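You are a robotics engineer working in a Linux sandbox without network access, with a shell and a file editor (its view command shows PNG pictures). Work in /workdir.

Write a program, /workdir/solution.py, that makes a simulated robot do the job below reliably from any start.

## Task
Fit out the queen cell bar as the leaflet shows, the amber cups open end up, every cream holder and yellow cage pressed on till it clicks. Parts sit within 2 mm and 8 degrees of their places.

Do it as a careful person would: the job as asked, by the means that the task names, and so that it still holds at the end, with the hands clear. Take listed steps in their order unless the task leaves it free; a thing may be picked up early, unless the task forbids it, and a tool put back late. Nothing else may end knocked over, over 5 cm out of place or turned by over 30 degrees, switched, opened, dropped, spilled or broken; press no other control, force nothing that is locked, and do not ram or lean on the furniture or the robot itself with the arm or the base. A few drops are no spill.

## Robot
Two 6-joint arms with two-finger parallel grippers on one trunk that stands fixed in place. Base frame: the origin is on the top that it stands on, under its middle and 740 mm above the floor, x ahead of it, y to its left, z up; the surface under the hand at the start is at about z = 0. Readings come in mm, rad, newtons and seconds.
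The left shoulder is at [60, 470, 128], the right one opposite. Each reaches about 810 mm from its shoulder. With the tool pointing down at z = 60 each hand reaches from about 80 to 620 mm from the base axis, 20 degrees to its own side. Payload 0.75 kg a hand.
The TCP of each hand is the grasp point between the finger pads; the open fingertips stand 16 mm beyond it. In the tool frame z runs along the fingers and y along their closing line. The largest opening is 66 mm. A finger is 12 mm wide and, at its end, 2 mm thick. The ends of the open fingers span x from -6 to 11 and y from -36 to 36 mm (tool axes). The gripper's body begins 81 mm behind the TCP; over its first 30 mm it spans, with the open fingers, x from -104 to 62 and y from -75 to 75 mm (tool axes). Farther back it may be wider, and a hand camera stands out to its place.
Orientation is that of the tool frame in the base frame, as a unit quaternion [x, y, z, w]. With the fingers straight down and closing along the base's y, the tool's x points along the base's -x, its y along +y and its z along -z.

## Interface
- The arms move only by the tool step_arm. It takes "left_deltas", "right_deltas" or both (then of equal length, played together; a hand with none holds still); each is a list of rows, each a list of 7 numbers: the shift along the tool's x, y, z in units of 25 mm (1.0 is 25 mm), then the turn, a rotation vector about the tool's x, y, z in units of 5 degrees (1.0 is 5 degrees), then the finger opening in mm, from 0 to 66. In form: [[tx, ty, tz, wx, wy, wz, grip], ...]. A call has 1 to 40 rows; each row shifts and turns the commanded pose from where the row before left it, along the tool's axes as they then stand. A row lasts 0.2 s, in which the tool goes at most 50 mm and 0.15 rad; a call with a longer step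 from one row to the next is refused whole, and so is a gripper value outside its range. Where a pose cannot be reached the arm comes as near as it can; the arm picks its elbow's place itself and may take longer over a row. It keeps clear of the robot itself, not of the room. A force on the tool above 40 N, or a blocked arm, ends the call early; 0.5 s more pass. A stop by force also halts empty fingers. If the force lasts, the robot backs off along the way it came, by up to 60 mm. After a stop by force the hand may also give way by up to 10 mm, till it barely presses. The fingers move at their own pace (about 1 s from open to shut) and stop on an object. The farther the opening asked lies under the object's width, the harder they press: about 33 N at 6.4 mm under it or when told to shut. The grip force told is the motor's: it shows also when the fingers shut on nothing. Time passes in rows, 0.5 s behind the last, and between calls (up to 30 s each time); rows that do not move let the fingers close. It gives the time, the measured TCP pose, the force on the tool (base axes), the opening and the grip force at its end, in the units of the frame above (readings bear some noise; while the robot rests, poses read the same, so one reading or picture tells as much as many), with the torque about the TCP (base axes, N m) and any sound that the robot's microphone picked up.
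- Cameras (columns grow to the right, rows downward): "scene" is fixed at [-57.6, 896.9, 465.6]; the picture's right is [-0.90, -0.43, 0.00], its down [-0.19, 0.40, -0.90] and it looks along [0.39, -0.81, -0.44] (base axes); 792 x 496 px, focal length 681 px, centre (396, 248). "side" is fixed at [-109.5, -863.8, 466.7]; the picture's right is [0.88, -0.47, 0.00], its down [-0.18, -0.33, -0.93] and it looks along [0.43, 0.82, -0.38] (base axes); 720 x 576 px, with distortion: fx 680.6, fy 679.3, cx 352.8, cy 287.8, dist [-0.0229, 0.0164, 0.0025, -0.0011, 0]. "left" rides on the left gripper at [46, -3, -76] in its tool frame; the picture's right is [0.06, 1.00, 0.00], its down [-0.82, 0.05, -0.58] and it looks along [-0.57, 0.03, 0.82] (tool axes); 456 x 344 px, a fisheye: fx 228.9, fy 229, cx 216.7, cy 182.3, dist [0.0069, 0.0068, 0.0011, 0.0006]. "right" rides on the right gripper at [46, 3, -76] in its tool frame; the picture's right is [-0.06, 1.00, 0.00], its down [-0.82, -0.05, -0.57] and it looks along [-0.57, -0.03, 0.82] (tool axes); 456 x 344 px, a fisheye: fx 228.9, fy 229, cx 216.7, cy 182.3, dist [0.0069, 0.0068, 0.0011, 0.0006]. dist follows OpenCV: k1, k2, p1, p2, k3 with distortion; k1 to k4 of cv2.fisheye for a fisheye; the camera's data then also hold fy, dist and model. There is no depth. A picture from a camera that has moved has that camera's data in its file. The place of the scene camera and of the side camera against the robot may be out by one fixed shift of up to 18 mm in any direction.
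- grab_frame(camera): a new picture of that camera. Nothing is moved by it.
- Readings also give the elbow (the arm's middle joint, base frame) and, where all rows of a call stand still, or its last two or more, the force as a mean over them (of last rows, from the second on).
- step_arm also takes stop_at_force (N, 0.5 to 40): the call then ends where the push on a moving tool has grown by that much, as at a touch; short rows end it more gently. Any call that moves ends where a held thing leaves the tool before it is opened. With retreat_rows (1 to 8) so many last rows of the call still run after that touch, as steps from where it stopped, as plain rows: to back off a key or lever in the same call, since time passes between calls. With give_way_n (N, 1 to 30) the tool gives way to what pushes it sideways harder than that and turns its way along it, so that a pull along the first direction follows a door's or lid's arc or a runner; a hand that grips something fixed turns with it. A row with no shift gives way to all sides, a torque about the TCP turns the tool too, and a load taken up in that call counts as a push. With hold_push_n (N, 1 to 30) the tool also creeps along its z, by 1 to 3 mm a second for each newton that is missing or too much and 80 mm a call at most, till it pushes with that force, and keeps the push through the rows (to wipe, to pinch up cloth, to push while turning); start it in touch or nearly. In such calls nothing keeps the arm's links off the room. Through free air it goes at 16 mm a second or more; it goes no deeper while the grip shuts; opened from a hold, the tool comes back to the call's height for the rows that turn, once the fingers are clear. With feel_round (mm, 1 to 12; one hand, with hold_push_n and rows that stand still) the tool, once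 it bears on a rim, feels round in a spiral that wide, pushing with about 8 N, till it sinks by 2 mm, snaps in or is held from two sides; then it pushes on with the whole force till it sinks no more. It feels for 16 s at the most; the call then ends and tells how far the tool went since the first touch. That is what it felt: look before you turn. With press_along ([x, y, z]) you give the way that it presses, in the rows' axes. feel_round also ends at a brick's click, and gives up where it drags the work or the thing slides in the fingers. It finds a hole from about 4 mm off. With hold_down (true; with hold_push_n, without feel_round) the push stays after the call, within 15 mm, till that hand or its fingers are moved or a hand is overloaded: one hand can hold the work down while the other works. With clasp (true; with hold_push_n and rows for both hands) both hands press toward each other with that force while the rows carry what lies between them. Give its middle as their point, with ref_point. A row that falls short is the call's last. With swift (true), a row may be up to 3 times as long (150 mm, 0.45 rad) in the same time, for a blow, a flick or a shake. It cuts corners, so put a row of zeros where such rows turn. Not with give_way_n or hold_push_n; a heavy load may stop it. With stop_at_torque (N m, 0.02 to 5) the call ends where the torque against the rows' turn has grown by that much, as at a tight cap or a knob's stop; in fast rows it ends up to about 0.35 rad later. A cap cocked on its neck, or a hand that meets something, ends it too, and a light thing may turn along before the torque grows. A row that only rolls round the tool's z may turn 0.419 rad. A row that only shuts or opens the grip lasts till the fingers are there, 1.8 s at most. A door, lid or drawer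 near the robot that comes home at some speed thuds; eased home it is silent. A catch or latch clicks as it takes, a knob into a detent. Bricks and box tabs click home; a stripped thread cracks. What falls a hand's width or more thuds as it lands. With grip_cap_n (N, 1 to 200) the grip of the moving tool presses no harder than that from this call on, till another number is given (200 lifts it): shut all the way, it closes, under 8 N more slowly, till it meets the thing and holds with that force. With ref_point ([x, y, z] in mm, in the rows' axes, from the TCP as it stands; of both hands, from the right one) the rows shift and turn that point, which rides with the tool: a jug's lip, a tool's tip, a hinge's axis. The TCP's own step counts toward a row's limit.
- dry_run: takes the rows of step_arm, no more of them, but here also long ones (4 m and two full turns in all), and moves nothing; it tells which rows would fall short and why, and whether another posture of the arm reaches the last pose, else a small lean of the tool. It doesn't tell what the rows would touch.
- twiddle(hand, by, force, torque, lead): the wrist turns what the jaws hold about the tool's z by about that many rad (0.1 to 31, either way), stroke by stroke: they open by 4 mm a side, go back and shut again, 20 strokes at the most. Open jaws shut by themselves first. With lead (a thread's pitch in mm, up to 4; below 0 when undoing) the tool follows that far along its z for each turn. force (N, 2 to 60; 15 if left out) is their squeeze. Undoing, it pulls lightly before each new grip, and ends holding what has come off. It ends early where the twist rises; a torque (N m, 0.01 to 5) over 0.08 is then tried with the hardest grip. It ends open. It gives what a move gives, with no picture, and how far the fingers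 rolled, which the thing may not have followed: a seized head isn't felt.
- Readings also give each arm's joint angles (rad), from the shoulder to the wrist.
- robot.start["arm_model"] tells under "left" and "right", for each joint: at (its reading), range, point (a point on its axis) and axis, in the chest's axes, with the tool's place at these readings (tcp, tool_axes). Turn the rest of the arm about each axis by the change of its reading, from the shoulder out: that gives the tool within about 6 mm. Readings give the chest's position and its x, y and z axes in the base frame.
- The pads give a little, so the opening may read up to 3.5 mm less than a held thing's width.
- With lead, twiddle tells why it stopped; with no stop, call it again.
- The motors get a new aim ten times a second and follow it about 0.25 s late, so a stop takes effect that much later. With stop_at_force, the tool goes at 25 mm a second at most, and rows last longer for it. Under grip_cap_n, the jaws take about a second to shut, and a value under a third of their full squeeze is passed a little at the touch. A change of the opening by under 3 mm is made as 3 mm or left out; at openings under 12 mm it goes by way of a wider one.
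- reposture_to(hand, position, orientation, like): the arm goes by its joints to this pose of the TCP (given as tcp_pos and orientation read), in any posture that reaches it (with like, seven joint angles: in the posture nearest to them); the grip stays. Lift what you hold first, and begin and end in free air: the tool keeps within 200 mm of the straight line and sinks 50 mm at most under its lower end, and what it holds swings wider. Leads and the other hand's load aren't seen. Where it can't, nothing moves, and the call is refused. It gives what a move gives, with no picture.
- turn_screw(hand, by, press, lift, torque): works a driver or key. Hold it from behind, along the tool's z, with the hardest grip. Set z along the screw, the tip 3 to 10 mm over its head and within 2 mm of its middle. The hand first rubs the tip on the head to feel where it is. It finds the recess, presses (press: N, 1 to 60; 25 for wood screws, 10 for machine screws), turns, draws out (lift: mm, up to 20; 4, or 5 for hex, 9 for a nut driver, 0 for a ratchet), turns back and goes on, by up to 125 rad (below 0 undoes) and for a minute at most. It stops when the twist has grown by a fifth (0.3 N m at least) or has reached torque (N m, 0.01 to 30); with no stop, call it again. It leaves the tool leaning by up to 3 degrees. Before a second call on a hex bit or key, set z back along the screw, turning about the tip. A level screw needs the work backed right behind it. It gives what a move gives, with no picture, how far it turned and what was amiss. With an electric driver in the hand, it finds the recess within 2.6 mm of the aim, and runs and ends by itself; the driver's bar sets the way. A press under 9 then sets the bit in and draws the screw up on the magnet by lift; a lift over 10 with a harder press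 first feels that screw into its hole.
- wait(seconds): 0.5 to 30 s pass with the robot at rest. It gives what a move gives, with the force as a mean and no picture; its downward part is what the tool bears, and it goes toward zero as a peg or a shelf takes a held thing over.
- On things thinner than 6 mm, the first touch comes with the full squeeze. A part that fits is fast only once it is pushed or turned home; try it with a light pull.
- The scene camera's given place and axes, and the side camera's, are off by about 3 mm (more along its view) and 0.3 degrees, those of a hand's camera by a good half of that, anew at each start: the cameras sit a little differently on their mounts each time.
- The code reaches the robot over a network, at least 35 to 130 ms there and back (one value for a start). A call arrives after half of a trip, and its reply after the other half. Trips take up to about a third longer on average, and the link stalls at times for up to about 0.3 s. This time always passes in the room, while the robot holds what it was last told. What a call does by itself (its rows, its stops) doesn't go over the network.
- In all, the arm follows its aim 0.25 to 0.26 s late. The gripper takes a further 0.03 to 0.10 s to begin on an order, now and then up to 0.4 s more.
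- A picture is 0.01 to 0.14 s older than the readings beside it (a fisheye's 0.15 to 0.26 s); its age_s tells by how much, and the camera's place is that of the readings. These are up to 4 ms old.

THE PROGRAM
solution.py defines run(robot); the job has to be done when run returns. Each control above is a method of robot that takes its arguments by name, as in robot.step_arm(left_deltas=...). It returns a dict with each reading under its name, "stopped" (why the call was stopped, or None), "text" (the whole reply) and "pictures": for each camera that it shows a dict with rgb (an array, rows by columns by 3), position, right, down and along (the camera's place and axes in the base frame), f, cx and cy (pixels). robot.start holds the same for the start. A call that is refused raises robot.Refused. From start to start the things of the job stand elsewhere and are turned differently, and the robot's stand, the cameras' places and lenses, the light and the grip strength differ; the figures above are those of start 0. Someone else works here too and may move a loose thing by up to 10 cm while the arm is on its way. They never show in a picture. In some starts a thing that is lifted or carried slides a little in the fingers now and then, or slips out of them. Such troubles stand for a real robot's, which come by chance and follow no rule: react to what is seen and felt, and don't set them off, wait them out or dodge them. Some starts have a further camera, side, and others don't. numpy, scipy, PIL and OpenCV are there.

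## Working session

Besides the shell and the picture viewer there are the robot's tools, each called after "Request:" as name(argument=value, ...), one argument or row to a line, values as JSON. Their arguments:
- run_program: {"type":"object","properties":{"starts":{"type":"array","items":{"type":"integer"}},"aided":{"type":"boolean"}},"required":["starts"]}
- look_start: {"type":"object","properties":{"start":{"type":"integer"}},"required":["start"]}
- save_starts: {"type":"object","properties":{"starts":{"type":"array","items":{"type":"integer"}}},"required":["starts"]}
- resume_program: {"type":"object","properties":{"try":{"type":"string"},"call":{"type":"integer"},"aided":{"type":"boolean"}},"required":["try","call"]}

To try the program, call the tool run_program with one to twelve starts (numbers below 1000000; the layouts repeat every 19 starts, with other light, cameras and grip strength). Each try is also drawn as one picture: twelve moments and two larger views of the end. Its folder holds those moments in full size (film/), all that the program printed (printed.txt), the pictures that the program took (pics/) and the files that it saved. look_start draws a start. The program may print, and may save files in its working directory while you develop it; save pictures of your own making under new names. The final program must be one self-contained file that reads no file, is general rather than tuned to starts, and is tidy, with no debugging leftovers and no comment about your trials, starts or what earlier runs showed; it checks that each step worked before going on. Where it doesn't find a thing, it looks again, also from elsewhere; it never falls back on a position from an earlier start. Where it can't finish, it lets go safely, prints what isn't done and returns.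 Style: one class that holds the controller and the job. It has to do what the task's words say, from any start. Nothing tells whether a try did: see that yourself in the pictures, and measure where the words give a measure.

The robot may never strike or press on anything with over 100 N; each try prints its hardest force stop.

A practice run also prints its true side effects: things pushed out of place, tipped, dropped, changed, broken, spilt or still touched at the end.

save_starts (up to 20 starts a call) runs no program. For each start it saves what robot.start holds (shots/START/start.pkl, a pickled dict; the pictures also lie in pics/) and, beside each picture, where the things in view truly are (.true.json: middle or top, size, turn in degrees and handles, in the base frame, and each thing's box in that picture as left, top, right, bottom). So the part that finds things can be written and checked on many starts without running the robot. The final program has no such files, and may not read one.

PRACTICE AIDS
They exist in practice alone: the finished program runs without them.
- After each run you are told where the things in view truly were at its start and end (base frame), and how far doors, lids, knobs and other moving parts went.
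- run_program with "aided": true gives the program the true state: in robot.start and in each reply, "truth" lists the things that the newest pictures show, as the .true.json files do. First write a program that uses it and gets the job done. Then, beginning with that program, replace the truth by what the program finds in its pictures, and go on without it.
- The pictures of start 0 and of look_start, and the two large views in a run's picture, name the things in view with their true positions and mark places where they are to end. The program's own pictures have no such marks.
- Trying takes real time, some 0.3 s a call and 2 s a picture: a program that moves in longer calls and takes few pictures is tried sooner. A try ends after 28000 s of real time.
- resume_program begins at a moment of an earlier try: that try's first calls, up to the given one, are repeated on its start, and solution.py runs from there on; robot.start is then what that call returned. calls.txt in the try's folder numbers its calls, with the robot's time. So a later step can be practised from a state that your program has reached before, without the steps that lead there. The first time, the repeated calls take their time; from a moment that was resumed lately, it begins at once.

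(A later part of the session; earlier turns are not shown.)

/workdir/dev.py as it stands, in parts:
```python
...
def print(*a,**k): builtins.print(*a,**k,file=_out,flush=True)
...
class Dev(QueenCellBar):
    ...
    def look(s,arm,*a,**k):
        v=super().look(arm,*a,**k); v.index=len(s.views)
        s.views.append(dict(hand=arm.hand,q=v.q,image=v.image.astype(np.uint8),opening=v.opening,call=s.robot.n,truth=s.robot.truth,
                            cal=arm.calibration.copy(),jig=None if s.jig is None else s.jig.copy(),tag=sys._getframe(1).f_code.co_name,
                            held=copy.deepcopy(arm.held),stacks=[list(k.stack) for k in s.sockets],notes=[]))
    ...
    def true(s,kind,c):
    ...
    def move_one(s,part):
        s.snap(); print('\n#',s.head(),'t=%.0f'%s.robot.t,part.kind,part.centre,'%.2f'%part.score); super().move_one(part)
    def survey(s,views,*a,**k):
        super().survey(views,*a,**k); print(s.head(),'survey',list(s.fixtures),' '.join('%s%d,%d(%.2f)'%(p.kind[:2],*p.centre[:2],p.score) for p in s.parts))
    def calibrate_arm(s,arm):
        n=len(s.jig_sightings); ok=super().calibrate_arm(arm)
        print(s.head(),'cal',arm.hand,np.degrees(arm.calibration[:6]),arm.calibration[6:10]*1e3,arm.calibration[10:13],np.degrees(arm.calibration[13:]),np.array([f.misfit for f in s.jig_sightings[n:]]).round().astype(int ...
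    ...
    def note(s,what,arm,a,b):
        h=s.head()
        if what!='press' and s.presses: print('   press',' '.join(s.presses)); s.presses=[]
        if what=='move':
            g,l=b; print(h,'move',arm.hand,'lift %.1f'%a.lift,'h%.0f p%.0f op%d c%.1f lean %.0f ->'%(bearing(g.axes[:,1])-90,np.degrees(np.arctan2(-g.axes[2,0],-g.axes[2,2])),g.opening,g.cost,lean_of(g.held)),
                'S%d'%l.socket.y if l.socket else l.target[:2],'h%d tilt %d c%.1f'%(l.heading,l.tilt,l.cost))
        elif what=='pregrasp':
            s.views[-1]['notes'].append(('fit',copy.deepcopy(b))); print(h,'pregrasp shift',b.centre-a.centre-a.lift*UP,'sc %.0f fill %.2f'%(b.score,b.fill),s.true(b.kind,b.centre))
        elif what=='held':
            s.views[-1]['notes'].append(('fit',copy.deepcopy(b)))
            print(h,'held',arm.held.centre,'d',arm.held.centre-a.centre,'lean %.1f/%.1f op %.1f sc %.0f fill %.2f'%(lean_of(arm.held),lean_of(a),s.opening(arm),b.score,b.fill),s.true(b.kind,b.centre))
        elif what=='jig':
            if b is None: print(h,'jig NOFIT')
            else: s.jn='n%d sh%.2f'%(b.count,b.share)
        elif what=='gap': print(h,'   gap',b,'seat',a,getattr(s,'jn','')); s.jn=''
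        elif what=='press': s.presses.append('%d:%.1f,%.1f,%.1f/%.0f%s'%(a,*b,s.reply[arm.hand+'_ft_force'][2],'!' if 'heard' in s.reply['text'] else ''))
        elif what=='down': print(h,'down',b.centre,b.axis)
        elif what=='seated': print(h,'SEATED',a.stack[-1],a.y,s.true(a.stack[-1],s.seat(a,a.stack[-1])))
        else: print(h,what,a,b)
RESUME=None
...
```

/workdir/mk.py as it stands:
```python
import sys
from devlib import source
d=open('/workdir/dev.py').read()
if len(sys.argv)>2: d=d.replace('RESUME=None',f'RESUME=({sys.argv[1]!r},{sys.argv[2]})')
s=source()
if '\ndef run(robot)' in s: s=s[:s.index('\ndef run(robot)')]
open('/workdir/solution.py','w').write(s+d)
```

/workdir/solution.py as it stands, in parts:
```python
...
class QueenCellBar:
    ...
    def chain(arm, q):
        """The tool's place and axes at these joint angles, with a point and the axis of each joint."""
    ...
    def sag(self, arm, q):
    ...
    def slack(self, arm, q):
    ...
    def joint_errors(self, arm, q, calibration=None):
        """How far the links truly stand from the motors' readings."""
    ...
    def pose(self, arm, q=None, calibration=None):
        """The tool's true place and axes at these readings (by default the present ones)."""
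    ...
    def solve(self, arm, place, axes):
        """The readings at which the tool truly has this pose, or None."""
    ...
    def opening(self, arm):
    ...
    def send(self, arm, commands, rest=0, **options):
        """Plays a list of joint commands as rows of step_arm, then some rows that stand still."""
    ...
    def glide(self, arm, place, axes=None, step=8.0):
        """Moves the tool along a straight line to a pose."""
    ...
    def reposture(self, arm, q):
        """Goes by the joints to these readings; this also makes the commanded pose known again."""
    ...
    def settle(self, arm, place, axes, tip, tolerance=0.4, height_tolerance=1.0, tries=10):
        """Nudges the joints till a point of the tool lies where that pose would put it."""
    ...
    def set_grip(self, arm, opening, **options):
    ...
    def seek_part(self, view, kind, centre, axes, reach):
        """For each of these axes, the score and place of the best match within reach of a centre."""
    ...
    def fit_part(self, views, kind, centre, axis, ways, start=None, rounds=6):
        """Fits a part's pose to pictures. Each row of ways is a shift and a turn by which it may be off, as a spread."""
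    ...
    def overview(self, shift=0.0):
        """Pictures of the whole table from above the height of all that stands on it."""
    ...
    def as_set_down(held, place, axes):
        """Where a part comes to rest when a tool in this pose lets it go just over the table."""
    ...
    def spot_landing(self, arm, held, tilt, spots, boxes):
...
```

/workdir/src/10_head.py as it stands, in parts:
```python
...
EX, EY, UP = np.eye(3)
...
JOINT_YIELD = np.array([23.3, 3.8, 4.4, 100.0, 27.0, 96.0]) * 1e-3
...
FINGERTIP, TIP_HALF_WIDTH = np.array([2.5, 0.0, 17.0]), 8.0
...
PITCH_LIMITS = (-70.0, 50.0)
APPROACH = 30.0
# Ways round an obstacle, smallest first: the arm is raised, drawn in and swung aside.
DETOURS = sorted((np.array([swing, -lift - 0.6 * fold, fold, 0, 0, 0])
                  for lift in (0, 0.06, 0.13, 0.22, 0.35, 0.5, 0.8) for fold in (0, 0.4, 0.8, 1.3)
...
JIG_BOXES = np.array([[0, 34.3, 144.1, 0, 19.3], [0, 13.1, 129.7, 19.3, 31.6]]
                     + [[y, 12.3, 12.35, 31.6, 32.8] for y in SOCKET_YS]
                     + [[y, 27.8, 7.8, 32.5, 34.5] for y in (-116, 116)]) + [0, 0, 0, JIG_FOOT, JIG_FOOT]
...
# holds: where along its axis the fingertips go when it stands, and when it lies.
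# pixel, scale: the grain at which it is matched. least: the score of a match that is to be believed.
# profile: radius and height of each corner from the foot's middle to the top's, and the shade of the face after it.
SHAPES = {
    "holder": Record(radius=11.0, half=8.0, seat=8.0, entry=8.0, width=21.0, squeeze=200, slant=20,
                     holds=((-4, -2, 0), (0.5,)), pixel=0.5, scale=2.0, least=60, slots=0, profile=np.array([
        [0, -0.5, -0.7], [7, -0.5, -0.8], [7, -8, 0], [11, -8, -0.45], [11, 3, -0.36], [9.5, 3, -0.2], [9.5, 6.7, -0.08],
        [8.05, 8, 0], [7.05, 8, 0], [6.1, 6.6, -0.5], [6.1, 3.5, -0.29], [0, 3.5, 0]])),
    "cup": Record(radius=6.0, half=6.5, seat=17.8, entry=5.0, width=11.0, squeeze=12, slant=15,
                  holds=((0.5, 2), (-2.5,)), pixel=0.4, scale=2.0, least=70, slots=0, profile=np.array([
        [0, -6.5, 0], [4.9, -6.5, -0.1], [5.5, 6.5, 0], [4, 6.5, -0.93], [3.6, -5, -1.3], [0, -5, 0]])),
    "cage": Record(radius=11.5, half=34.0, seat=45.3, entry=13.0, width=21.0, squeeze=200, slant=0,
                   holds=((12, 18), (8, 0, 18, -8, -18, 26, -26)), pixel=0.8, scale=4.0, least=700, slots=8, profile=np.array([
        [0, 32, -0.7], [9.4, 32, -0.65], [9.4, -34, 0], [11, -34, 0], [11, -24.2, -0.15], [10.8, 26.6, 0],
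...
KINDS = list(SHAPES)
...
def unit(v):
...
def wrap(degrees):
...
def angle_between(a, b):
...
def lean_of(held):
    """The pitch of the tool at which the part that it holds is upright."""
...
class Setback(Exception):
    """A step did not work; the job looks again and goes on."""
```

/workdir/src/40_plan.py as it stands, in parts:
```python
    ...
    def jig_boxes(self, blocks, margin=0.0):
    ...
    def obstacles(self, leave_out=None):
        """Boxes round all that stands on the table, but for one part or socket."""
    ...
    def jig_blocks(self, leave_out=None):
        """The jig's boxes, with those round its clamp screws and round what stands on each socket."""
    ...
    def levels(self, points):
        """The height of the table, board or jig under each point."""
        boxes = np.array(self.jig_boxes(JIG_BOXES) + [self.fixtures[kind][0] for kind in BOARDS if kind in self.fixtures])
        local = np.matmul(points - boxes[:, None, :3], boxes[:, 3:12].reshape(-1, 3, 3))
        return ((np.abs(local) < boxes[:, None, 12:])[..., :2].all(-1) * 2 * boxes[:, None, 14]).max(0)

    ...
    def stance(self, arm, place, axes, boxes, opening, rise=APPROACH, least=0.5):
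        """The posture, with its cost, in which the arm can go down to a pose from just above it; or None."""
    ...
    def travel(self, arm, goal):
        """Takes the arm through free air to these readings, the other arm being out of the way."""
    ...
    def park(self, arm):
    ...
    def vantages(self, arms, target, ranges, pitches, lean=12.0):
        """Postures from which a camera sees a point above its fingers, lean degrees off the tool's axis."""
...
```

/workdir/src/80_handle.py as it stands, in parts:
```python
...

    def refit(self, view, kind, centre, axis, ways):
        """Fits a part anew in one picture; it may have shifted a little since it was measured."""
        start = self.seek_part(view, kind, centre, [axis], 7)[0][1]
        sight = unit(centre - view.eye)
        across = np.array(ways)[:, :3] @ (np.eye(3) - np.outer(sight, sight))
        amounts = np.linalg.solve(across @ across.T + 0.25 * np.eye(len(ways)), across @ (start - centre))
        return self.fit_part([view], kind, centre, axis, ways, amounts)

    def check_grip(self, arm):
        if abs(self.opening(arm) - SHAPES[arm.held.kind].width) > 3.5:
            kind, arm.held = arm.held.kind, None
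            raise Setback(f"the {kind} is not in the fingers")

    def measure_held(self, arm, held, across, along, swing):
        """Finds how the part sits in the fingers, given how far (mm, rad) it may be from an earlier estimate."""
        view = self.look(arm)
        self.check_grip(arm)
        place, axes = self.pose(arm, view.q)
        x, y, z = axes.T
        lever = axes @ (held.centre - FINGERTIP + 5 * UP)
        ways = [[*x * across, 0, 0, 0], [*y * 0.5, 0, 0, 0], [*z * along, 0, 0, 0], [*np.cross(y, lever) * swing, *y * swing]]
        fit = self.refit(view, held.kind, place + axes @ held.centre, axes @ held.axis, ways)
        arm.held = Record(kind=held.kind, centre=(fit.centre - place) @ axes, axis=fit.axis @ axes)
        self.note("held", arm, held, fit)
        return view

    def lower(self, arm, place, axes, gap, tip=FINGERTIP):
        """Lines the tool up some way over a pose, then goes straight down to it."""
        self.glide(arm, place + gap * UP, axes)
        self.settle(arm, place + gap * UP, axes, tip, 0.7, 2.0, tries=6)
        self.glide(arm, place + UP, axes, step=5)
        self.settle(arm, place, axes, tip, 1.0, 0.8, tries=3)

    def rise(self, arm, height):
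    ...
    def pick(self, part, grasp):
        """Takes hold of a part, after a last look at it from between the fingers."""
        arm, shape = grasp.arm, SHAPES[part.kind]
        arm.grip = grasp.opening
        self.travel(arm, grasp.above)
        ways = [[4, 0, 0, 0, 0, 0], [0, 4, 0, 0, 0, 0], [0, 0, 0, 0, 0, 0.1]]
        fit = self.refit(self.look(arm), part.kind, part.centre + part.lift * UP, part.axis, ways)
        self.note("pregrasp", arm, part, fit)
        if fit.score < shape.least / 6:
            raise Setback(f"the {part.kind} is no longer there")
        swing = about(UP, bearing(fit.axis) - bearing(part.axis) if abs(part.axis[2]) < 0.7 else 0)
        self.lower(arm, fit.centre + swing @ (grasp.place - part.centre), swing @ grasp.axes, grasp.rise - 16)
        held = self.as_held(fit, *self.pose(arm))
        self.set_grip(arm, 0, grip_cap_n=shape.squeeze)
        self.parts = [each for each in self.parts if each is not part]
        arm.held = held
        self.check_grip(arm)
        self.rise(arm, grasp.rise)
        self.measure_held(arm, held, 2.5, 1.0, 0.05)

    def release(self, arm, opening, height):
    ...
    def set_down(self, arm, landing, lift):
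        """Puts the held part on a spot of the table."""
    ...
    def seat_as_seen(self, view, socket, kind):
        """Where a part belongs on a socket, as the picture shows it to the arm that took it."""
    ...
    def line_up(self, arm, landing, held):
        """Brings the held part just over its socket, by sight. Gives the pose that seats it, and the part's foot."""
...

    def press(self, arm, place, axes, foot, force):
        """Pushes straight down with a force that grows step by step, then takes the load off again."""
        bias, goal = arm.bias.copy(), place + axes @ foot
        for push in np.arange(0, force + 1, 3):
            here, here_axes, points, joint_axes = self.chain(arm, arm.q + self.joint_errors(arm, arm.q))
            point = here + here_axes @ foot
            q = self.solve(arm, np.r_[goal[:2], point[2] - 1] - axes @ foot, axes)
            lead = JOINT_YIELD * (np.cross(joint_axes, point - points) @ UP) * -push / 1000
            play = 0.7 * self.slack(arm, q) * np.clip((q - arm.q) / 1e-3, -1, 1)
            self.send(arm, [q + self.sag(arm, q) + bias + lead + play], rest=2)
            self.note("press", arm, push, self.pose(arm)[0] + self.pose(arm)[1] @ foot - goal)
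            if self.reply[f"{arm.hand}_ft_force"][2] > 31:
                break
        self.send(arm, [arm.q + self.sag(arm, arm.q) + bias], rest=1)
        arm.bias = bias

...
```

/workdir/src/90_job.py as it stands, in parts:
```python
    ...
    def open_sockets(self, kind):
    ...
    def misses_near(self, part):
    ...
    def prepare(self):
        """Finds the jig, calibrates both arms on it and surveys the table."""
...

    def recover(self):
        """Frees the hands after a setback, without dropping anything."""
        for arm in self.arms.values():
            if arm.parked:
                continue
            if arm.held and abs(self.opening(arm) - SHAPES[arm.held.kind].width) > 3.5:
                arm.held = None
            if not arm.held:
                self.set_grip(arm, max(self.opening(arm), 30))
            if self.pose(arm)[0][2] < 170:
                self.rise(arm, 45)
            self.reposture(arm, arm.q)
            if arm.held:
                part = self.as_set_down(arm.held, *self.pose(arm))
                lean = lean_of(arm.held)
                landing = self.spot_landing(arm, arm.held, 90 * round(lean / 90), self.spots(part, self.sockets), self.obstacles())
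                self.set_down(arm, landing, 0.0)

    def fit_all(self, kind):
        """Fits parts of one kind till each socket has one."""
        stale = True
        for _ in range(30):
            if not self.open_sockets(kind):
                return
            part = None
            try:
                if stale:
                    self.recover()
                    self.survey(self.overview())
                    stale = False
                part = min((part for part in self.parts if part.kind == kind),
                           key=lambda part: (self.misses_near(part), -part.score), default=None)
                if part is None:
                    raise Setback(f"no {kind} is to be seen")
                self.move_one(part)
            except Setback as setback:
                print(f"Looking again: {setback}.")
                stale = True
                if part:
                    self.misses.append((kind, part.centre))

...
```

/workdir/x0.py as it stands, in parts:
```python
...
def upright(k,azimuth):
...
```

```bash
cd /workdir && cp -r src src_bak2 && python3 - <<'E'
import re
def sub(f,a,b):
    s=open(f).read(); assert s.count(a)==1,(f,a,s.count(a)); open(f,'w').write(s.replace(a,b))
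H='src/10_head.py'
sub(H,'holds=((-4, -2, 0), (0.5,)), pixel=0.5, scale=2.0, least=60, slots=0,','holds=((-4, -2, 0), (0.5,)), pixel=0.5, scale=2.0, least=60, vague=9, slots=0,')
sub(H,'pixel=0.4, scale=2.0, least=70, slots=0,','pixel=0.4, scale=2.0, least=70, vague=9, slots=0,')
sub(H,'pixel=0.8, scale=4.0, least=700, slots=8,','pixel=0.8, scale=4.0, least=700, vague=1, slots=8,')
sub(H,"least: the score of a match that is to be believed.\n","least: the score of a match that is to be believed.\n# vague: by how many degrees its lean in one picture may be wrong.\n")
sub('src/40_plan.py','''boxes = np.array(self.jig_boxes(JIG_BOXES) + [self''','''boxes = np.array(self.jig_boxes(self.jig_blocks()) + [self''')
F='src/80_handle.py'
s=open(F).read()
a=s.index('    def refit('); b=s.index('    def lower(')
s=s[:a]+'''    def refit(self, view, kind, centre, axis, ways):
        """Fits a part anew in one picture; it may have shifted a little since it was measured."""
        match = self.seek_part(view, kind, centre, [axis], 7)[0][1]
        sight = unit(centre - view.eye)
        across = np.array(ways)[:, :3] @ (np.eye(3) - np.outer(sight, sight))
        amounts = np.linalg.solve(across @ across.T + 0.25 * np.eye(len(ways)), across @ (match - centre))
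        starts = [amounts, None] if np.linalg.norm(match - centre) > 2 else [amounts]
        return max((self.fit_part([view], kind, centre, axis, ways, start) for start in starts), key=lambda fit: fit.score)

    def holds_something(self, arm):
        return arm.grip == 0 and self.opening(arm) > 4

    def measure_held(self, arm, held, across, along, swing):
        """Finds how the part sits in the fingers, given how far (mm, rad) it may be from an earlier estimate."""
        view, shape = self.look(arm), SHAPES[held.kind]
        if not self.holds_something(arm):
            raise Setback(f"the {held.kind} slipped out of the fingers")
        place, axes = self.pose(arm, view.q)
        x, y, z = axes.T
        lever = axes @ (held.centre - FINGERTIP + 5 * UP)
        ways = [[*x * across, 0, 0, 0], [*y * 0.5, 0, 0, 0], [*z * along, 0, 0, 0], [*np.cross(y, lever) * swing, *y * swing]]
        guess = held.kind, place + axes @ held.centre, axes @ held.axis
        fit = self.refit(view, *guess, ways)
        self.note("swing", arm, angle_between(fit.axis, guess[2]), fit)
        if angle_between(fit.axis, guess[2]) < shape.vague:
            fit = self.refit(view, *guess, ways[:3])
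        if fit.score > 0:
            arm.held = Record(kind=held.kind, centre=(fit.centre - place) @ axes, axis=fit.axis @ axes)
        self.note("held", arm, held, fit)
        return view

'''+s[b:]
s=s.replace('''        self.parts = [each for each in self.parts if each is not part]
        arm.held = held
        self.check_grip(arm)
''','''        if abs(self.opening(arm) - shape.width) > 3.5:
            self.release(arm, grasp.opening, grasp.rise)
            raise Setback(f"the fingers did not get the {part.kind}")
        self.parts = [each for each in self.parts if each is not part]
        arm.held = held
''')
a=s.index('    def press(')
s=s[:a]+'''    def press(self, arm, place, axes, foot):
        """Pushes straight down, harder step by step, till the part clicks; then takes the load off again."""
        bias, goal, clicks = arm.bias.copy(), place + axes @ foot, self.clicks
        for push in range(0, HARDEST_PUSH + 1, 3):
            clicked = self.clicks > clicks
            here, here_axes, points, joint_axes = self.chain(arm, arm.q + self.joint_errors(arm, arm.q))
            point = here + here_axes @ foot
            q = self.solve(arm, np.r_[goal[:2], point[2] - 1] - axes @ foot, axes)
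            if q is None or point[2] < goal[2] - 3 or self.reply[f"{arm.hand}_ft_force"][2] > 31:
                break
            lead = JOINT_YIELD * (np.cross(joint_axes, point - points) @ UP) * -push / 1000
            play = 0.7 * self.slack(arm, q) * np.clip((q - arm.q) / 1e-3, -1, 1)
            self.send(arm, [q + self.sag(arm, q) + bias + lead + play], rest=2)
            self.note("press", arm, push, self.pose(arm)[0] + self.pose(arm)[1] @ foot - goal)
            if clicked:
                break
        self.send(arm, [arm.q + self.sag(arm, arm.q) + bias], rest=1)
        arm.bias = bias

    def insert(self, arm, place, axes, foot):
        """Takes the held part down into its seat. Tells whether it got there, and clicked if it is one that clicks."""
        clicks = self.clicks
        if arm.held.kind == "cup":
            self.glide(arm, place + 5.5 * UP, axes, step=2)
            self.settle(arm, place + 5.5 * UP, axes, foot, 0.5, 1.5, tries=3)
            self.glide(arm, place, axes, step=2)
            error = self.settle(arm, place, axes, foot, 1.5, 1.0, tries=3)
            self.note("press", arm, 0, -error)
            return error[2] > -2.5
        self.glide(arm, place + 6 * UP, axes, step=2)
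        self.press(arm, place, axes, foot)
        return self.clicks > clicks

    def fit_on_socket(self, view, socket, kind):
        """Fits a part where it should sit on a socket; sits tells whether the picture shows it there, upright."""
        shape, seat = SHAPES[kind], self.seat_as_seen(view, socket, kind)
        ways = np.r_[np.eye(6)[:3], [[*np.cross(way, UP) * 0.3 * shape.half, *way * 0.3] for way in (EX, EY)]]
        fit = self.refit(view, kind, seat, UP, ways)
        fit.sits = (fit.score > shape.least / 2 and angle_between(fit.axis, UP) < shape.vague + 4
                    and np.linalg.norm((fit.centre - seat)[:2]) < 3.5)
        self.note("sits", view.arm, seat, fit)
        return fit

    def confirm(self, arm, socket):
        """Looks whether the top part of a socket sits right; if not, it counts as a loose part again."""
        kind = socket.stack[-1]
        if self.fit_on_socket(self.look(arm), socket, kind).sits:
            return
        stances = self.vantages([arm], self.seat(socket, kind), (140, 170, 220), (0, -20, -35, 15))
        if stances:
            self.travel(arm, min(stances, key=lambda stance: stance.cost + 0.05 * stance.distance).q)
        if not self.fit_on_socket(self.look(arm), socket, kind).sits:
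            print(f"A {kind} does not sit right; it is taken up again.")
            socket.stack.pop()
            self.parts.append(Record(kind=kind, centre=self.seat(socket, kind), axis=UP, doubt=3.0, score=2.0))

    def put_on(self, arm, landing):
        """Fits the held part on its socket."""
        held, shape = arm.held, SHAPES[arm.held.kind]
        self.travel(arm, landing.above)
        for _ in range(3):
            if self.insert(arm, *self.line_up(arm, landing, held)):
                break
            self.rise(arm, shape.entry + 8)
        else:
            raise Setback(f"a {held.kind} does not go home")
        self.release(arm, landing.opening, APPROACH + shape.half / 2)
        landing.socket.stack.append(held.kind)
        self.confirm(arm, landing.socket)
        self.note("seated", arm, landing.socket, held.kind)
'''
open(F,'w').write(s)
sub(H,'APPROACH = 30.0\n','APPROACH = 30.0\nHARDEST_PUSH = 27\n')
F='src/90_job.py'
s=open(F).read()
a=s.index('    def recover(')
s=s[:a]+'''    def recover(self):
        """Frees the hands after a setback; a part that is still held is set down on the table."""
        for arm in self.arms.values():
            if arm.parked:
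                continue
            if not self.holds_something(arm):
                arm.held = None
                self.set_grip(arm, max(self.opening(arm), 30))
            if self.pose(arm)[0][2] < 150:
                self.rise(arm, 45)
            self.reposture(arm, arm.q)
            if arm.held:
                part, boxes = self.as_set_down(arm.held, *self.pose(arm)), self.obstacles()
                spots = self.spots(part, self.sockets)
                tilts = sorted((0, 90, -90, 180), key=lambda tilt: abs(wrap(lean_of(arm.held) - tilt + 10)))
                landing = next(filter(None, (self.spot_landing(arm, arm.held, tilt, spots, boxes) for tilt in tilts)), None)
                if landing is None:
                    raise Setback(f"no spot was found for the {part.kind}")
                self.set_down(arm, landing, 0.0)

    def fit_all(self, kind):
        """Fits parts of one kind till each socket has one."""
        stale = True
        for _ in range(30):
            if not self.open_sockets(kind):
                return
            part = None
            try:
                if stale:
                    self.recover()
                    self.survey(self.overview())
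                    stale = False
                part = min((part for part in self.parts if part.kind == kind),
                           key=lambda part: (self.misses_near(part), -part.score), default=None)
                if part is None:
                    raise Setback(f"no {kind} is to be seen")
                self.move_one(part)
            except (Setback, self.robot.Refused) as setback:
                print(f"Looking again: {setback}.")
                stale = True
                if part:
                    self.misses.append((kind, part.centre))

    def work(self):
        self.prepare()
        for kind in KINDS:
            self.fit_all(kind)
        for arm in self.arms.values():
            self.park(arm)
'''
open(F,'w').write(s)
D='dev.py'
sub(D,"""        elif what=='seated': print(h,'SEATED',a.stack[-1],a.y,s.true(a.stack[-1],s.seat(a,a.stack[-1])))
""","""        elif what=='seated': print(h,'SEATED',b,a.y,s.true(b,s.seat(a,b)))
        elif what=='swing': s.sw='sw%.0f/%.0f'%(a,b.score)
        elif what=='sits':
            s.views[-1]['notes'].append(('fit',copy.deepcopy(b))); print(h,'sits',b.sits,b.centre-a,'t%.0f sc %.0f'%(angle_between(b.axis,UP),b.score))
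""")
sub(D,"s.opening(arm),b.score,b.fill),s.true","s.opening(arm),b.score,b.fill),s.sw,s.true")
# stop early in development when setbacks pile up
sub(D,"    def survey(s,views,*a,**k):\n","    def survey(s,views,*a,**k):\n        s.nsurv=getattr(s,'nsurv',0)+1\n        if s.nsurv>14: raise RuntimeError('too many surveys')\n")
E
python3 mk.py && python3 -c "import ast;ast.parse(open('solution.py').read())"
```

```text
(no output)
```

Request:
run_program(
  starts=[1,2,3,5],
  aided=true,
)

```text
start 1: the program ran to its end; ended at 1841 s after 1309 calls; force stops 0; side effects: none; picture: runs/024_start1/film.png
truly, at the start (base frame, mm): amber cell cup middle [279.0, 399.0, 12.0], turned -100.0 degrees; amber cell cup middle [558.0, 266.0, 7.0], turned -80.0 degrees; amber cell cup middle [262.0, 300.0, 12.0], turned -100.0 degrees; amber cell cup middle [447.0, 248.0, 7.0], turned 115.0 degrees; cream cup holder middle [322.0, 407.0, 13.0], turned 140.0 degrees; yellow roller cage middle [465.0, -151.0, 12.0], turned -60.0 degrees; cream cup holder middle [408.0, 444.0, 8.0], turned 156.0 degrees; yellow roller cage middle [424.0, -214.0, 12.0], turned 166.0 degrees; cream cup holder middle [321.0, 290.0, 13.0], turned -100.0 degrees; yellow roller cage middle [200.0, -342.0, 12.0], turned 32.0 degrees; cream cup holder middle [376.0, -55.0, 8.0], turned -54.0 degrees; yellow roller cage middle [260.0, -412.0, 11.0], turned -67.0 degrees; green parts board middle [296.0, 320.0, 3.0], turned -100.0 degrees; peg board middle [277.0, -272.0, 11.0], turned -87.0 degrees
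truly, at the end (base frame, mm): amber cell cup middle [300.0, -75.0, 51.0], turned 87.0 degrees; amber cell cup middle [300.0, 25.0, 51.0], turned 162.0 degrees; amber cell cup middle [300.0, -25.0, 51.0], turned -141.0 degrees; amber cell cup middle [300.0, 75.0, 51.0], turned 35.0 degrees; cream cup holder middle [300.0, 25.0, 42.0], turned 41.0 degrees; yellow roller cage middle [300.0, 75.0, 79.0], turned -65.0 degrees; cream cup holder middle [300.0, -25.0, 42.0], turned 54.0 degrees; yellow roller cage middle [300.0, -75.0, 79.0], turned 19.0 degrees; cream cup holder middle [300.0, 75.0, 42.0], turned 161.0 degrees; yellow roller cage middle [300.0, -25.0, 79.0], turned 16.0 degrees; cream cup holder middle [300.0, -75.0, 42.0], turned -14.0 degrees; yellow roller cage middle [300.0, 25.0, 79.0], turned -99.0 degrees; green parts board middle [296.0, 320.0, 3.0], turned -100.0 degrees; peg board middle [277.0, -272.0, 11.0], turned -87.0 degrees

start 2: the program ran to its end; ended at 1934 s after 1250 calls; force stops 0; side effects: none; picture: runs/024_start2/film.png
truly, at the start (base frame, mm): amber cell cup middle [243.0, 248.0, 12.0], turned -147.0 degrees; amber cell cup middle [220.0, 175.0, 12.0], turned -90.0 degrees; amber cell cup middle [220.0, 125.0, 12.0], turned -90.0 degrees; amber cell cup middle [344.0, -74.0, 7.0], turned -117.0 degrees; cream cup holder middle [115.0, 237.0, 8.0], turned 7.0 degrees; yellow roller cage middle [316.0, -432.0, 12.0], turned 61.0 degrees; cream cup holder middle [280.0, 175.0, 13.0], turned -90.0 degrees; yellow roller cage middle [289.0, -378.0, 12.0], turned -34.0 degrees; cream cup holder middle [265.0, 99.0, 13.0], turned -80.0 degrees; yellow roller cage middle [302.0, -262.0, 12.0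], turned 103.0 degrees; cream cup holder middle [324.0, -26.0, 8.0], turned -86.0 degrees; yellow roller cage middle [299.0, -600.0, 12.0], turned 117.0 degrees; leaflet middle [482.0, -38.0, 133.0], turned -86.0 degrees; green parts board middle [250.0, 150.0, 3.0], turned -90.0 degrees; peg board middle [195.0, -442.0, 11.0], turned -78.0 degrees
truly, at the end (base frame, mm): amber cell cup middle [200.0, -75.0, 51.0], turned 137.0 degrees; amber cell cup middle [200.0, -125.0, 51.0], turned -110.0 degrees; amber cell cup middle [200.0, -225.0, 51.0], turned -145.0 degrees; amber cell cup middle [200.0, -175.0, 51.0], turned -36.0 degrees; cream cup holder middle [200.0, -125.0, 42.0], turned 164.0 degrees; yellow roller cage middle [200.0, -225.0, 79.0], turned -179.0 degrees; cream cup holder middle [200.0, -225.0, 42.0], turned 170.0 degrees; yellow roller cage middle [200.0, -125.0, 79.0], turned 43.0 degrees; cream cup holder middle [200.0, -75.0, 42.0], turned -40.0 degrees; yellow roller cage middle [200.0, -175.0, 79.0], turned 161.0 degrees; cream cup holder middle [200.0, -175.0, 42.0], turned -7.0 degrees; yellow roller cage middle [200.0, -75.0, 79.0], turned 109.0 degrees; peg board middle [195.0, -442.0, 11.0], turned -78.0 degrees; green parts board middle [250.0, 150.0, 3.0], turned -90.0 degrees

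start 3: the program ran to its end; ended at 2061 s after 1383 calls; force stops 0; side effects: none; picture: runs/024_start3/film.png
truly, at the start (base frame, mm): amber cell cup middle [224.0, 326.0, 7.0], turned -167.0 degrees; amber cell cup middle [315.0, 224.0, 12.0], turned -91.0 degrees; amber cell cup middle [314.0, 174.0, 12.0], turned -91.0 degrees; amber cell cup middle [324.0, 72.0, 6.0], turned 4.0 degrees; cream cup holder middle [311.0, 315.0, 11.0], turned -113.0 degrees; yellow roller cage middle [358.0, -349.0, 12.0], turned -112.0 degrees; cream cup holder middle [375.0, 222.0, 13.0], turned -91.0 degrees; yellow roller cage middle [275.0, -518.0, 12.0], turned 56.0 degrees; cream cup holder middle [359.0, 169.0, 13.0], turned -138.0 degrees; yellow roller cage middle [176.0, -352.0, 12.0], turned 7.0 degrees; cream cup holder middle [53.0, 80.0, 8.0], turned 55.0 degrees; yellow roller cage middle [186.0, -224.0, 12.0], turned 10.0 degrees; green parts board middle [345.0, 198.0, 3.0], turned -91.0 degrees; leaflet middle [549.0, 48.0, 133.0], turned -83.0 degrees; peg board middle [308.0, -362.0, 11.0], turned -86.0 degrees
truly, at the end (base frame, mm): amber cell cup middle [200.0, -75.0, 51.0], turned 177.0 degrees; amber cell cup middle [200.0, -25.0, 51.0], turned 170.0 degrees; amber cell cup middle [200.0, 25.0, 51.0], turned -153.0 degrees; amber cell cup middle [200.0, -125.0, 51.0], turned -36.0 degrees; cream cup holder middle [200.0, -75.0, 42.0], turned -20.0 degrees; yellow roller cage middle [200.0, -125.0, 79.0], turned 165.0 degrees; cream cup holder middle [200.0, -25.0, 42.0], turned -171.0 degrees; yellow roller cage middle [200.0, 25.0, 79.0], turned 119.0 degrees; cream cup holder middle [200.0, 25.0, 42.0], turned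 163.0 degrees; yellow roller cage middle [200.0, -75.0, 79.0], turned 141.0 degrees; cream cup holder middle [200.0, -125.0, 42.0], turned 130.0 degrees; yellow roller cage middle [200.0, -25.0, 79.0], turned -135.0 degrees; peg board middle [308.0, -362.0, 11.0], turned -86.0 degrees; green parts board middle [345.0, 198.0, 3.0], turned -91.0 degrees

start 5: the program ran to its end; ended at 320 s after 169 calls; force stops 0; side effects: none; picture: runs/024_start5/film.png
truly, at the start (base frame, mm): amber cell cup middle [313.0, 287.0, 12.0], turned -93.0 degrees; amber cell cup middle [310.0, 238.0, 12.0], turned -93.0 degrees; amber cell cup middle [307.0, 188.0, 12.0], turned -93.0 degrees; amber cell cup middle [331.0, 94.0, 8.0], turned 81.0 degrees; cream cup holder middle [97.0, 209.0, 8.0], turned 116.0 degrees; yellow roller cage middle [388.0, -223.0, 12.0], turned 85.0 degrees; cream cup holder middle [205.0, 140.0, 8.0], turned 48.0 degrees; yellow roller cage middle [338.0, -109.0, 12.0], turned 109.0 degrees; cream cup holder middle [367.0, 184.0, 13.0], turned -93.0 degrees; yellow roller cage middle [374.0, -536.0, 12.0], turned -87.0 degrees; cream cup holder middle [366.0, -26.0, 8.0], turned 83.0 degrees; yellow roller cage middle [375.0, -317.0, 12.0], turned 108.0 degrees; green parts board middle [339.0, 211.0, 3.0], turned -93.0 degrees; leaflet middle [559.0, -32.0, 133.0], turned -99.0 degrees; peg board middle [310.0, -400.0, 11.0], turned -90.0 degrees
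truly, at the end (base frame, mm): amber cell cup middle [313.0, 287.0, 12.0], turned -93.0 degrees; amber cell cup middle [310.0, 238.0, 12.0], turned -93.0 degrees; amber cell cup middle [307.0, 188.0, 12.0], turned -93.0 degrees; amber cell cup middle [331.0, 94.0, 8.0], turned 81.0 degrees; cream cup holder middle [97.0, 209.0, 8.0], turned 116.0 degrees; yellow roller cage middle [388.0, -223.0, 12.0], turned 85.0 degrees; cream cup holder middle [205.0, 140.0, 8.0], turned 48.0 degrees; yellow roller cage middle [338.0, -109.0, 12.0], turned 109.0 degrees; cream cup holder middle [367.0, 184.0, 13.0], turned -93.0 degrees; yellow roller cage middle [374.0, -536.0, 12.0], turned -87.0 degrees; cream cup holder middle [366.0, -26.0, 8.0], turned 83.0 degrees; yellow roller cage middle [375.0, -317.0, 12.0], turned 108.0 degrees; peg board middle [310.0, -400.0, 11.0], turned -90.0 degrees; leaflet middle [559.0, -32.0, 133.0], turned -99.0 degrees; green parts board middle [339.0, 211.0, 3.0], turned -93.0 degrees
```

```bash
cd /workdir; for s in 1 2 3; do echo == $s; grep -E "Looking|END|Traceback|NOFIT|does not|>>" runs/024_start$s/out.txt | grep -v "heard: snap" | cut -c1-200; done; echo == 5; cat runs/024_start5/out.txt | cut -c1-250
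```

```text
== 1
[700 v126] jig NOFIT
[741 v129] jig NOFIT
[1255 v207] jig NOFIT
[1268 v208] jig NOFIT
[1294 v210] jig NOFIT
END calls 1309 views 212 t 1841 real 909 cpu 135 [3, 3, 3, 3]
== 2
Looking again: a holder does not go home.
Looking again: no holder is where one seemed to be.
Looking again: the cage is no longer there.
END calls 1250 views 244 t 1934 real 950 cpu 153 [3, 3, 3, 3]
== 3
[447 v84] jig NOFIT
Looking again: the fingers did not get the cup.
Looking again: the cage is no longer there.
END calls 1383 views 243 t 2061 real 1056 cpu 193 [3, 3, 3, 3]
== 5
[43 v11] survey ['white', 'green', 'brown'] ho87,201(0.40) ca399,-231(0.39) ca351,-114(0.33) ca378,-552(0.32) ho363,174(0.30) ca381,-333(0.28) ho198,129(0.26) ho381,-36(0.25) cu306,225(0.21) cu303,174(0.20) cu312,276(0.15) cu324,84(0.15)
[86 v24] cal right [-0.  -0.2 -0.2  2.7  0.7 -0.7] [-0.1 -0.4 -2.1 -2.1] [-1.  -2.4 -2. ] [-0.1 -0.   0.1] [ 7  9 10  4  5  5 10  5  4  7 11] [242.6 -95.    0.7]
[138 v39] cal left [ 0.5  0.  -0.5 -1.4  1.3  2.1] [-0.3 -0.1 -0.9 -1.3] [0.1 0.4 0.7] [-0.  -0.4 -0. ] [ 7  2  4  6  3  3  2  8 12 11  5] [248.2 -99.1  -0.1]
Looking again: 66.1 is not a number from 0 to 66.
Looking again: 66.1 is not a number from 0 to 66.
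Looking again: 66.1 is not a number from 0 to 66.
Looking again: 66.1 is not a number from 0 to 66.
Looking again: 66.1 is not a number from 0 to 66.
Looking again: 66.1 is not a number from 0 to 66.
Looking again: 66.1 is not a number from 0 to 66.
Looking again: 66.1 is not a number from 0 to 66.
Looking again: 66.1 is not a number from 0 to 66.
Looking again: 66.1 is not a number from 0 to 66.
Looking again: 66.1 is not a number from 0 to 66.
Looking again: 66.1 is not a number from 0 to 66.
Looking again: 66.1 is not a number from 0 to 66.
Looking again: 66.1 is not a number from 0 to 66.
Looking again: 66.1 is not a number from 0 to 66.
Looking again: 66.1 is not a number from 0 to 66.
Looking again: 66.1 is not a number from 0 to 66.
Looking again: 66.1 is not a number from 0 to 66.
Looking again: 66.1 is not a number from 0 to 66.
Looking again: 66.1 is not a number from 0 to 66.
Looking again: 66.1 is not a number from 0 to 66.
Looking again: 66.1 is not a number from 0 to 66.
Looking again: 66.1 is not a number from 0 to 66.
Looking again: 66.1 is not a number from 0 to 66.
Looking again: 66.1 is not a number from 0 to 66.
Looking again: 66.1 is not a number from 0 to 66.
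Looking again: 66.1 is not a number from 0 to 66.
Looking again: 66.1 is not a number from 0 to 66.
Looking again: 66.1 is not a number from 0 to 66.
Looking again: 66.1 is not a number from 0 to 66.
Traceback (most recent call last):
  File "solution.py", line 1664, in run
    d.work()
    ~~~~~~^^
  File "solution.py", line 1580, in work
    self.park(arm)
    ~~~~~~~~~^^^^^
  File "solution.py", line 874, in park
    self.travel(arm, arm.home)
    ~~~~~~~~~~~^^^^^^^^^^^^^^^
  File "solution.py", line 868, in travel
    self.send(arm, [self.aim_for(arm, q, q - before) for before, q in zip([arm.q] + corners, corners) for _ in range(2)])
    ~~~~~~~~~^^^^^^^^^^^^^^^^^^^^^^^^^^^^^^^^^^^^^^^^^^^^^^^^^^^^^^^^^^^^^^^^^^^^^^^^^^^^^^^^^^^^^^^^^^^^^^^^^^^^^^^^^^^^
  File "solution.py", line 478, in send
    reply = self.robot.step_arm(**{f"{arm.hand}_deltas": np.array(rows).tolist()}, **options)
  File "solution.py", line 1597, in g
    rep=f(**k); s.n+=1
Refused: 66.1 is not a number from 0 to 66

END calls 138 views 40 t 315 real 121 cpu 19 [0, 0, 0, 0]
```

```bash
cd /workdir && grep -n -B32 -A12 "does not go home" runs/024_start2/out.txt | cut -c1-230; grep -n -B6 "no holder is where\|no longer there" runs/024_start2/out.txt | cut -c1-230;  echo; grep -n -B8 -A3 "Looking" runs/024_start3/out.txt | cut -c1-230
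```

```text
20-[237 v61] held [ 2.8  0.1 13.6] d [-0.2 -0.1  0.1] lean 0.2/0.2 op 20.6 sc 144 fill 0.27 sw1/146 T[200 -74  53] t0 d[ 7.7 -0.7  1.1]
21-[237 v61]    gap [-0.3 -0.3 12.4] seat [208.  -75.5  41.4] n152 sh0.95
22-      >> 243 heard: snap
23-   press 0:-0.6,-1.0,6.5/2 3:-0.4,-1.1,5.7/6 6:-0.2,-1.2,4.9/7 9:-0.6,-0.9,4.0/13 12:-0.6,-0.9,1.0/13! 15:-0.9,-1.0,0.6/15
24-[249 v62] sits True [-1.  -0.1 -0.5] t4 sc 289
25-[249 v62] SEATED holder 75.0 T[200 -75  42] t0 d[ 8.2 -1.2 -0.3]
26-
27-# [249 v62] t=479 holder [288. 174.  10.] 0.46
28-[255 v64] ident left [287.6 174.3  13. ] tilt 2 az -154 sc 722 lead 118 fill 0.68 T[280 175  13] t0 d[ 7.6 -0.7  0. ]
29-[255 v64] move left lift 0.0 h-220 p-15 op37 c1.7 lean 15 -> S25 h140 tilt 0 c3.0
30-[258 v65] pregrasp shift [-0.2  0.4  0. ] sc 354 fill 0.72 T[280 175  13] t0 d[ 7.4 -0.4  0. ]
31-[268 v66] held [ 1.7  0.  11.6] d [ 0.3  0.  -0.7] lean 15.2/15.2 op 20.6 sc 66 fill 0.29 sw2/68 T[280 178  44] t0 d[8.2 0.2 0.4]
32-[271 v67] held [ 2.1  0.2 14.6] d [0.3 0.2 2.9] lean 15.2/15.2 op 20.6 sc 92 fill 0.16 sw2/95 T[ 200 -126   73] t1 d[ 8.5 -0.6  0.2]
33-[271 v67]    gap [-0.1 -2.6 31.1] seat [ 207.9 -125.1   41.6] n127 sh0.91
34-[284 v68] held [ 1.9  0.3 14.7] d [0.2 0.2 3.1] lean 15.2/15.2 op 20.6 sc 150 fill 0.21 sw2/154 T[ 199 -122   53] t1 d[ 8.7 -0.6  0.2]
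35-[284 v68]    gap [-0.8  1.7 11.5] seat [ 207.9 -125.2   41.4] n115 sh0.91
36-[297 v69] held [ 2.   0.3 14.7] d [0.3 0.3 3.1] lean 15.2/15.2 op 20.6 sc 143 fill 0.20 sw2/150 T[ 199 -123   52] t1 d[8.3 0.  0.6]
37-[297 v69]    gap [-1.1  1.3 11. ] seat [ 207.8 -125.2   41.4] n111 sh0.89
38-[310 v70] held [ 2.   0.2 14.4] d [0.3 0.2 2.8] lean 15.2/15.2 op 20.6 sc 141 fill 0.22 sw2/144 T[ 200 -124   50] t1 d[ 8.1 -0.4  1. ]
39-[310 v70]    gap [-0.2 -0.3  9.1] seat [ 207.7 -125.1   41.7] n110 sh0.89
40-   press 0:0.3,-1.1,5.7/2 3:0.2,-1.0,5.7/3 6:-0.0,-0.9,5.4/7 9:-1.9,0.6,3.3/12 12:-1.9,0.7,3.0/15 15:-1.9,0.7,3.0/17 18:-2.0,0.7,3.0/19 21:-2.5,0.9,2.0/17 24:-4.1,2.1,-2.5/22 27:-5.1,3.0,-6.2/28
41-[325 v71] held [ 2.5  0.4 13.3] d [0.7 0.4 1.7] lean 15.2/15.2 op 20.6 sc 53 fill 0.09 sw3/55 T[ 198 -120   58] t15 d[ 5.4  2.1 -7.7]
42-[325 v71]    gap [-5.9  6.7  7.3] seat [ 208.4 -125.5   42.7] n88 sh0.72
43-[338 v72] held [ 2.5  0.2 12.9] d [0.7 0.2 1.3] lean 15.2/15.2 op 20.6 sc 36 fill 0.11 sw1/42 T[ 203 -125   63] t18 d[ 5.4  1.8 -7.7]
44-[338 v72]    gap [-0.4  0.7 13.6] seat [ 208.  -124.9   41.4] n112 sh0.90
45-[342 v73] held [ 2.4  0.3 13.2] d [0.7 0.2 1.5] lean 15.2/15.2 op 20.6 sc 44 fill 0.13 sw1/43 T[ 203 -126   62] t18 d[ 5.5  2.2 -8.1]
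46-[342 v73]    gap [ 0.   0.5 12.5] seat [ 207.8 -125.1   41.2] n110 sh0.87
47-   press 0:-0.0,3.2,2.8/-1 3:-0.5,2.8,2.8/10 6:-0.4,2.7,2.7/7 9:-0.4,2.8,2.6/12 12:-0.7,2.9,1.7/12 15:-1.3,3.3,-2.3/15 18:-1.0,3.2,-3.4/20
48-[354 v74] held [ 5.4  0.4 16.8] d [3.6 0.4 5.2] lean 15.2/15.2 op 20.4 sc 103 fill 0.17 sw0/103 T[ 201 -121   60] t6 d[  6.4   1.  -13. ]
49-[354 v74]    gap [-1.9  4.4  3.6] seat [ 208.4 -125.3   42.9] n87 sh0.72
50-[367 v75] held [ 4.8 -0.1 17.8] d [ 3.1 -0.1  6.2] lean 15.2/15.2 op 20.4 sc 76 fill 0.17 sw1/74 T[ 201 -125   66] t3 d[  7.7   1.2 -13.8]
51-[367 v75]    gap [-0.4  0.2  8.8] seat [ 208.5 -124.8   43.3] n85 sh0.67
52:Looking again: a holder does not go home.
53-   press 0:-0.3,-0.4,5.0/0 3:-2.7,0.7,2.0/1 6:-4.6,2.9,-8.0/3
54-[378 v76] held [ 4.8 -0.1 17.8] d [0. 0. 0.] lean 15.2/15.2 op 20.4 sc -15 fill 0.06 sw3/-9 T[  94 -130   53] t4 d[  9.7  -0.2 -11.5]
55-[384 v76] down [ 101.3 -129.5    8. ] [0. 0. 1.]
56-[420 v86] survey ['white', 'green', 'brown'] ca327,-432(0.62) ca300,-378(0.55) ca312,-603(0.54) ca312,-261(0.53) ho123,234(0.34) cu252,249(0.27) cu354,-72(0.26) ho333,-27(0.26) cu228,174(0.25) ho228,123(0.22) cu228,123(0.18)
57-
58-# [420 v86] t=688 holder [123. 234.  10.] 0.34
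59-[427 v88] ident left [121.6 233.4   7.8] tilt 5 az 106 sc 198 lead 168 fill 0.43 T[115 237   8] t0 d[ 6.6 -3.6 -0.2]
60-[427 v88] move left lift -0.2 h-80 p-15 op37 c1.7 lean 15 -> S25 h80 tilt 0 c3.0
61-[430 v89] pregrasp shift [ 0.  -0.2  0. ] sc 137 fill 0.64 T[115 237   8] t0 d[ 6.6 -3.8 -0.2]
62-[442 v90] held [ 0.9  0.1 12.5] d [0.6 0.1 0.4] lean 15.3/15.3 op 20.9 sc 60 fill 0.42 sw2/61 T[115 237  42] t0 d[ 6.1 -4.2 -1. ]
63-[445 v91] held [ 1.3  0.2 12.1] d [ 0.4  0.  -0.4] lean 15.3/15.3 op 20.9 sc 145 fill 0.23 sw1/142 T[ 199 -123   77] t0 d[ 9.3  0.2 -0.4]
64-[445 v91]    gap [-1.4  2.4 34.9] seat [ 208.8 -125.4   41.5] n114 sh0.95
85-   press 0:1.0,-0.5,4.6/1 3:1.2,-0.6,3.5/6 6:1.6,-0.6,2.4/10 9:1.2,-0.4,0.7/14 12:1.3,-0.8,-2.3/13! 15:1.4,-0.7,-2.7/19
86-[520 v103] sits True [ 0.3 -0.1  0.2] t2 sc 370
87-[520 v103] SEATED holder -25.0 T[ 200 -175   42] t0 d[ 8.4 -1.2 -0.3]
88-
89-# [520 v103] t=848 holder [228. 123.  10.] 0.22
90-[526 v105] ident right [230.9 133.6   6.7] tilt 105 az 82 sc -173 lead -173 fill -0.40 T[200 -75  42] t0 d[ 30.9 208.6 -35.3]
91:Looking again: no holder is where one seemed to be.
--
255-[1153 v223] down [ 318.2 -615.2   34. ] [0. 0. 1.]
256-
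257-# [1155 v223] t=1784 cage [ 318.2 -615.2   34. ] 1.00
258-[1161 v225] ident right [ 319.2 -617.1   33. ] tilt 0 az -139 sc 1461 lead 513 fill 0.10 T[ 307 -614   34] t0 d[12.2 -3.1 -1. ]
259-[1161 v225] move right lift -1.0 h-140 p-0 op37 c0.2 lean 0 -> S75 h0 tilt 0 c0.6
260-[1164 v226] pregrasp shift [-0.9 -1.   0. ] sc 88 fill 0.24 T[ 307 -614   34] t0 d[11.2 -4.1 -1. ]
261:Looking again: the cage is no longer there.

127-[673 v121] SEATED cup -25.0 T[199 -75  52] t2 d[ 0.1 -0.3 -0.5]
128-
129-# [673 v121] t=986 cup [324.  69.  10.] 0.07
130-[679 v123] ident left [322.7  71.    6.8] tilt 86 az -87 sc 278 lead 13 fill 0.50 T[324  72   6] t90 d[-1.3 -1.   0.8]
131-[683 v124] ident left [323.2  71.2   7.4] tilt 89 az -85 sc 364 lead 18 fill 0.20 T[324  72   6] t90 d[-0.8 -0.8  1.4]
132-[686 v125] ident left [323.4  71.    7.5] tilt 90 az -84 sc 532 lead 37 fill 0.27 T[324  72   6] t90 d[-0.6 -1.   1.5]
133-[686 v125] move left lift 1.4 h-84 p-25 op27 c2.1 lean -65 -> [372. -48.] h0 tilt -15 c4.4
134-[689 v126] pregrasp shift [-0.4 -0.9  0. ] sc 125 fill 0.63 T[324  72   6] t90 d[-1.  -1.9  1.5]
135:Looking again: the fingers did not get the cup.
136-[736 v136] survey ['white', 'green', 'brown'] ca357,-351(0.58) ca174,-354(0.54) ca273,-519(0.53) ca183,-225(0.50) cu324,75(0.05)
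137-
138-# [736 v136] t=1107 cup [324.  75.  10.] 0.05
--
263-[1253 v218] held [11.5  0.  14.2] d [-0.8  0.  -1.6] lean -64.8/-64.8 op 21.4 sc 1972 fill 0.43 sw0/1978 T[ 272 -518   50] t91 d[-2.3 -0.9 -0.7]
264-[1256 v219] held [11.5 -0.1 14.9] d [ 0.  -0.1  0.7] lean -64.8/-64.8 op 21.4 sc 1910 fill 0.28 sw1/1911 T[ 295 -559   85] t1 d[-3.1 -2.  -0. ]
265-[1259 v219] down [ 290.2 -561.3   34. ] [0. 0. 1.]
266-
267-# [1261 v219] t=1890 cage [ 290.2 -561.3   34. ] 1.00
268-[1267 v221] ident right [ 291.2 -561.4   33.5] tilt 0 az 107 sc 1706 lead 538 fill 0.21 T[ 294 -560   34] t0 d[-2.8 -1.4 -0.5]
269-[1267 v221] move right lift -0.5 h-140 p-0 op37 c0.2 lean 0 -> S75 h0 tilt 0 c0.7
270-[1270 v222] pregrasp shift [-1.2 -0.8  0. ] sc 76 fill 0.23 T[ 294 -560   34] t0 d[-4.  -2.2 -0.5]
271:Looking again: the cage is no longer there.
272-[1307 v232] survey ['white', 'green', 'brown'] ca297,-576(0.29)
273-
274-# [1307 v232] t=1960 cage [ 297. -576.   10.] 0.29
```

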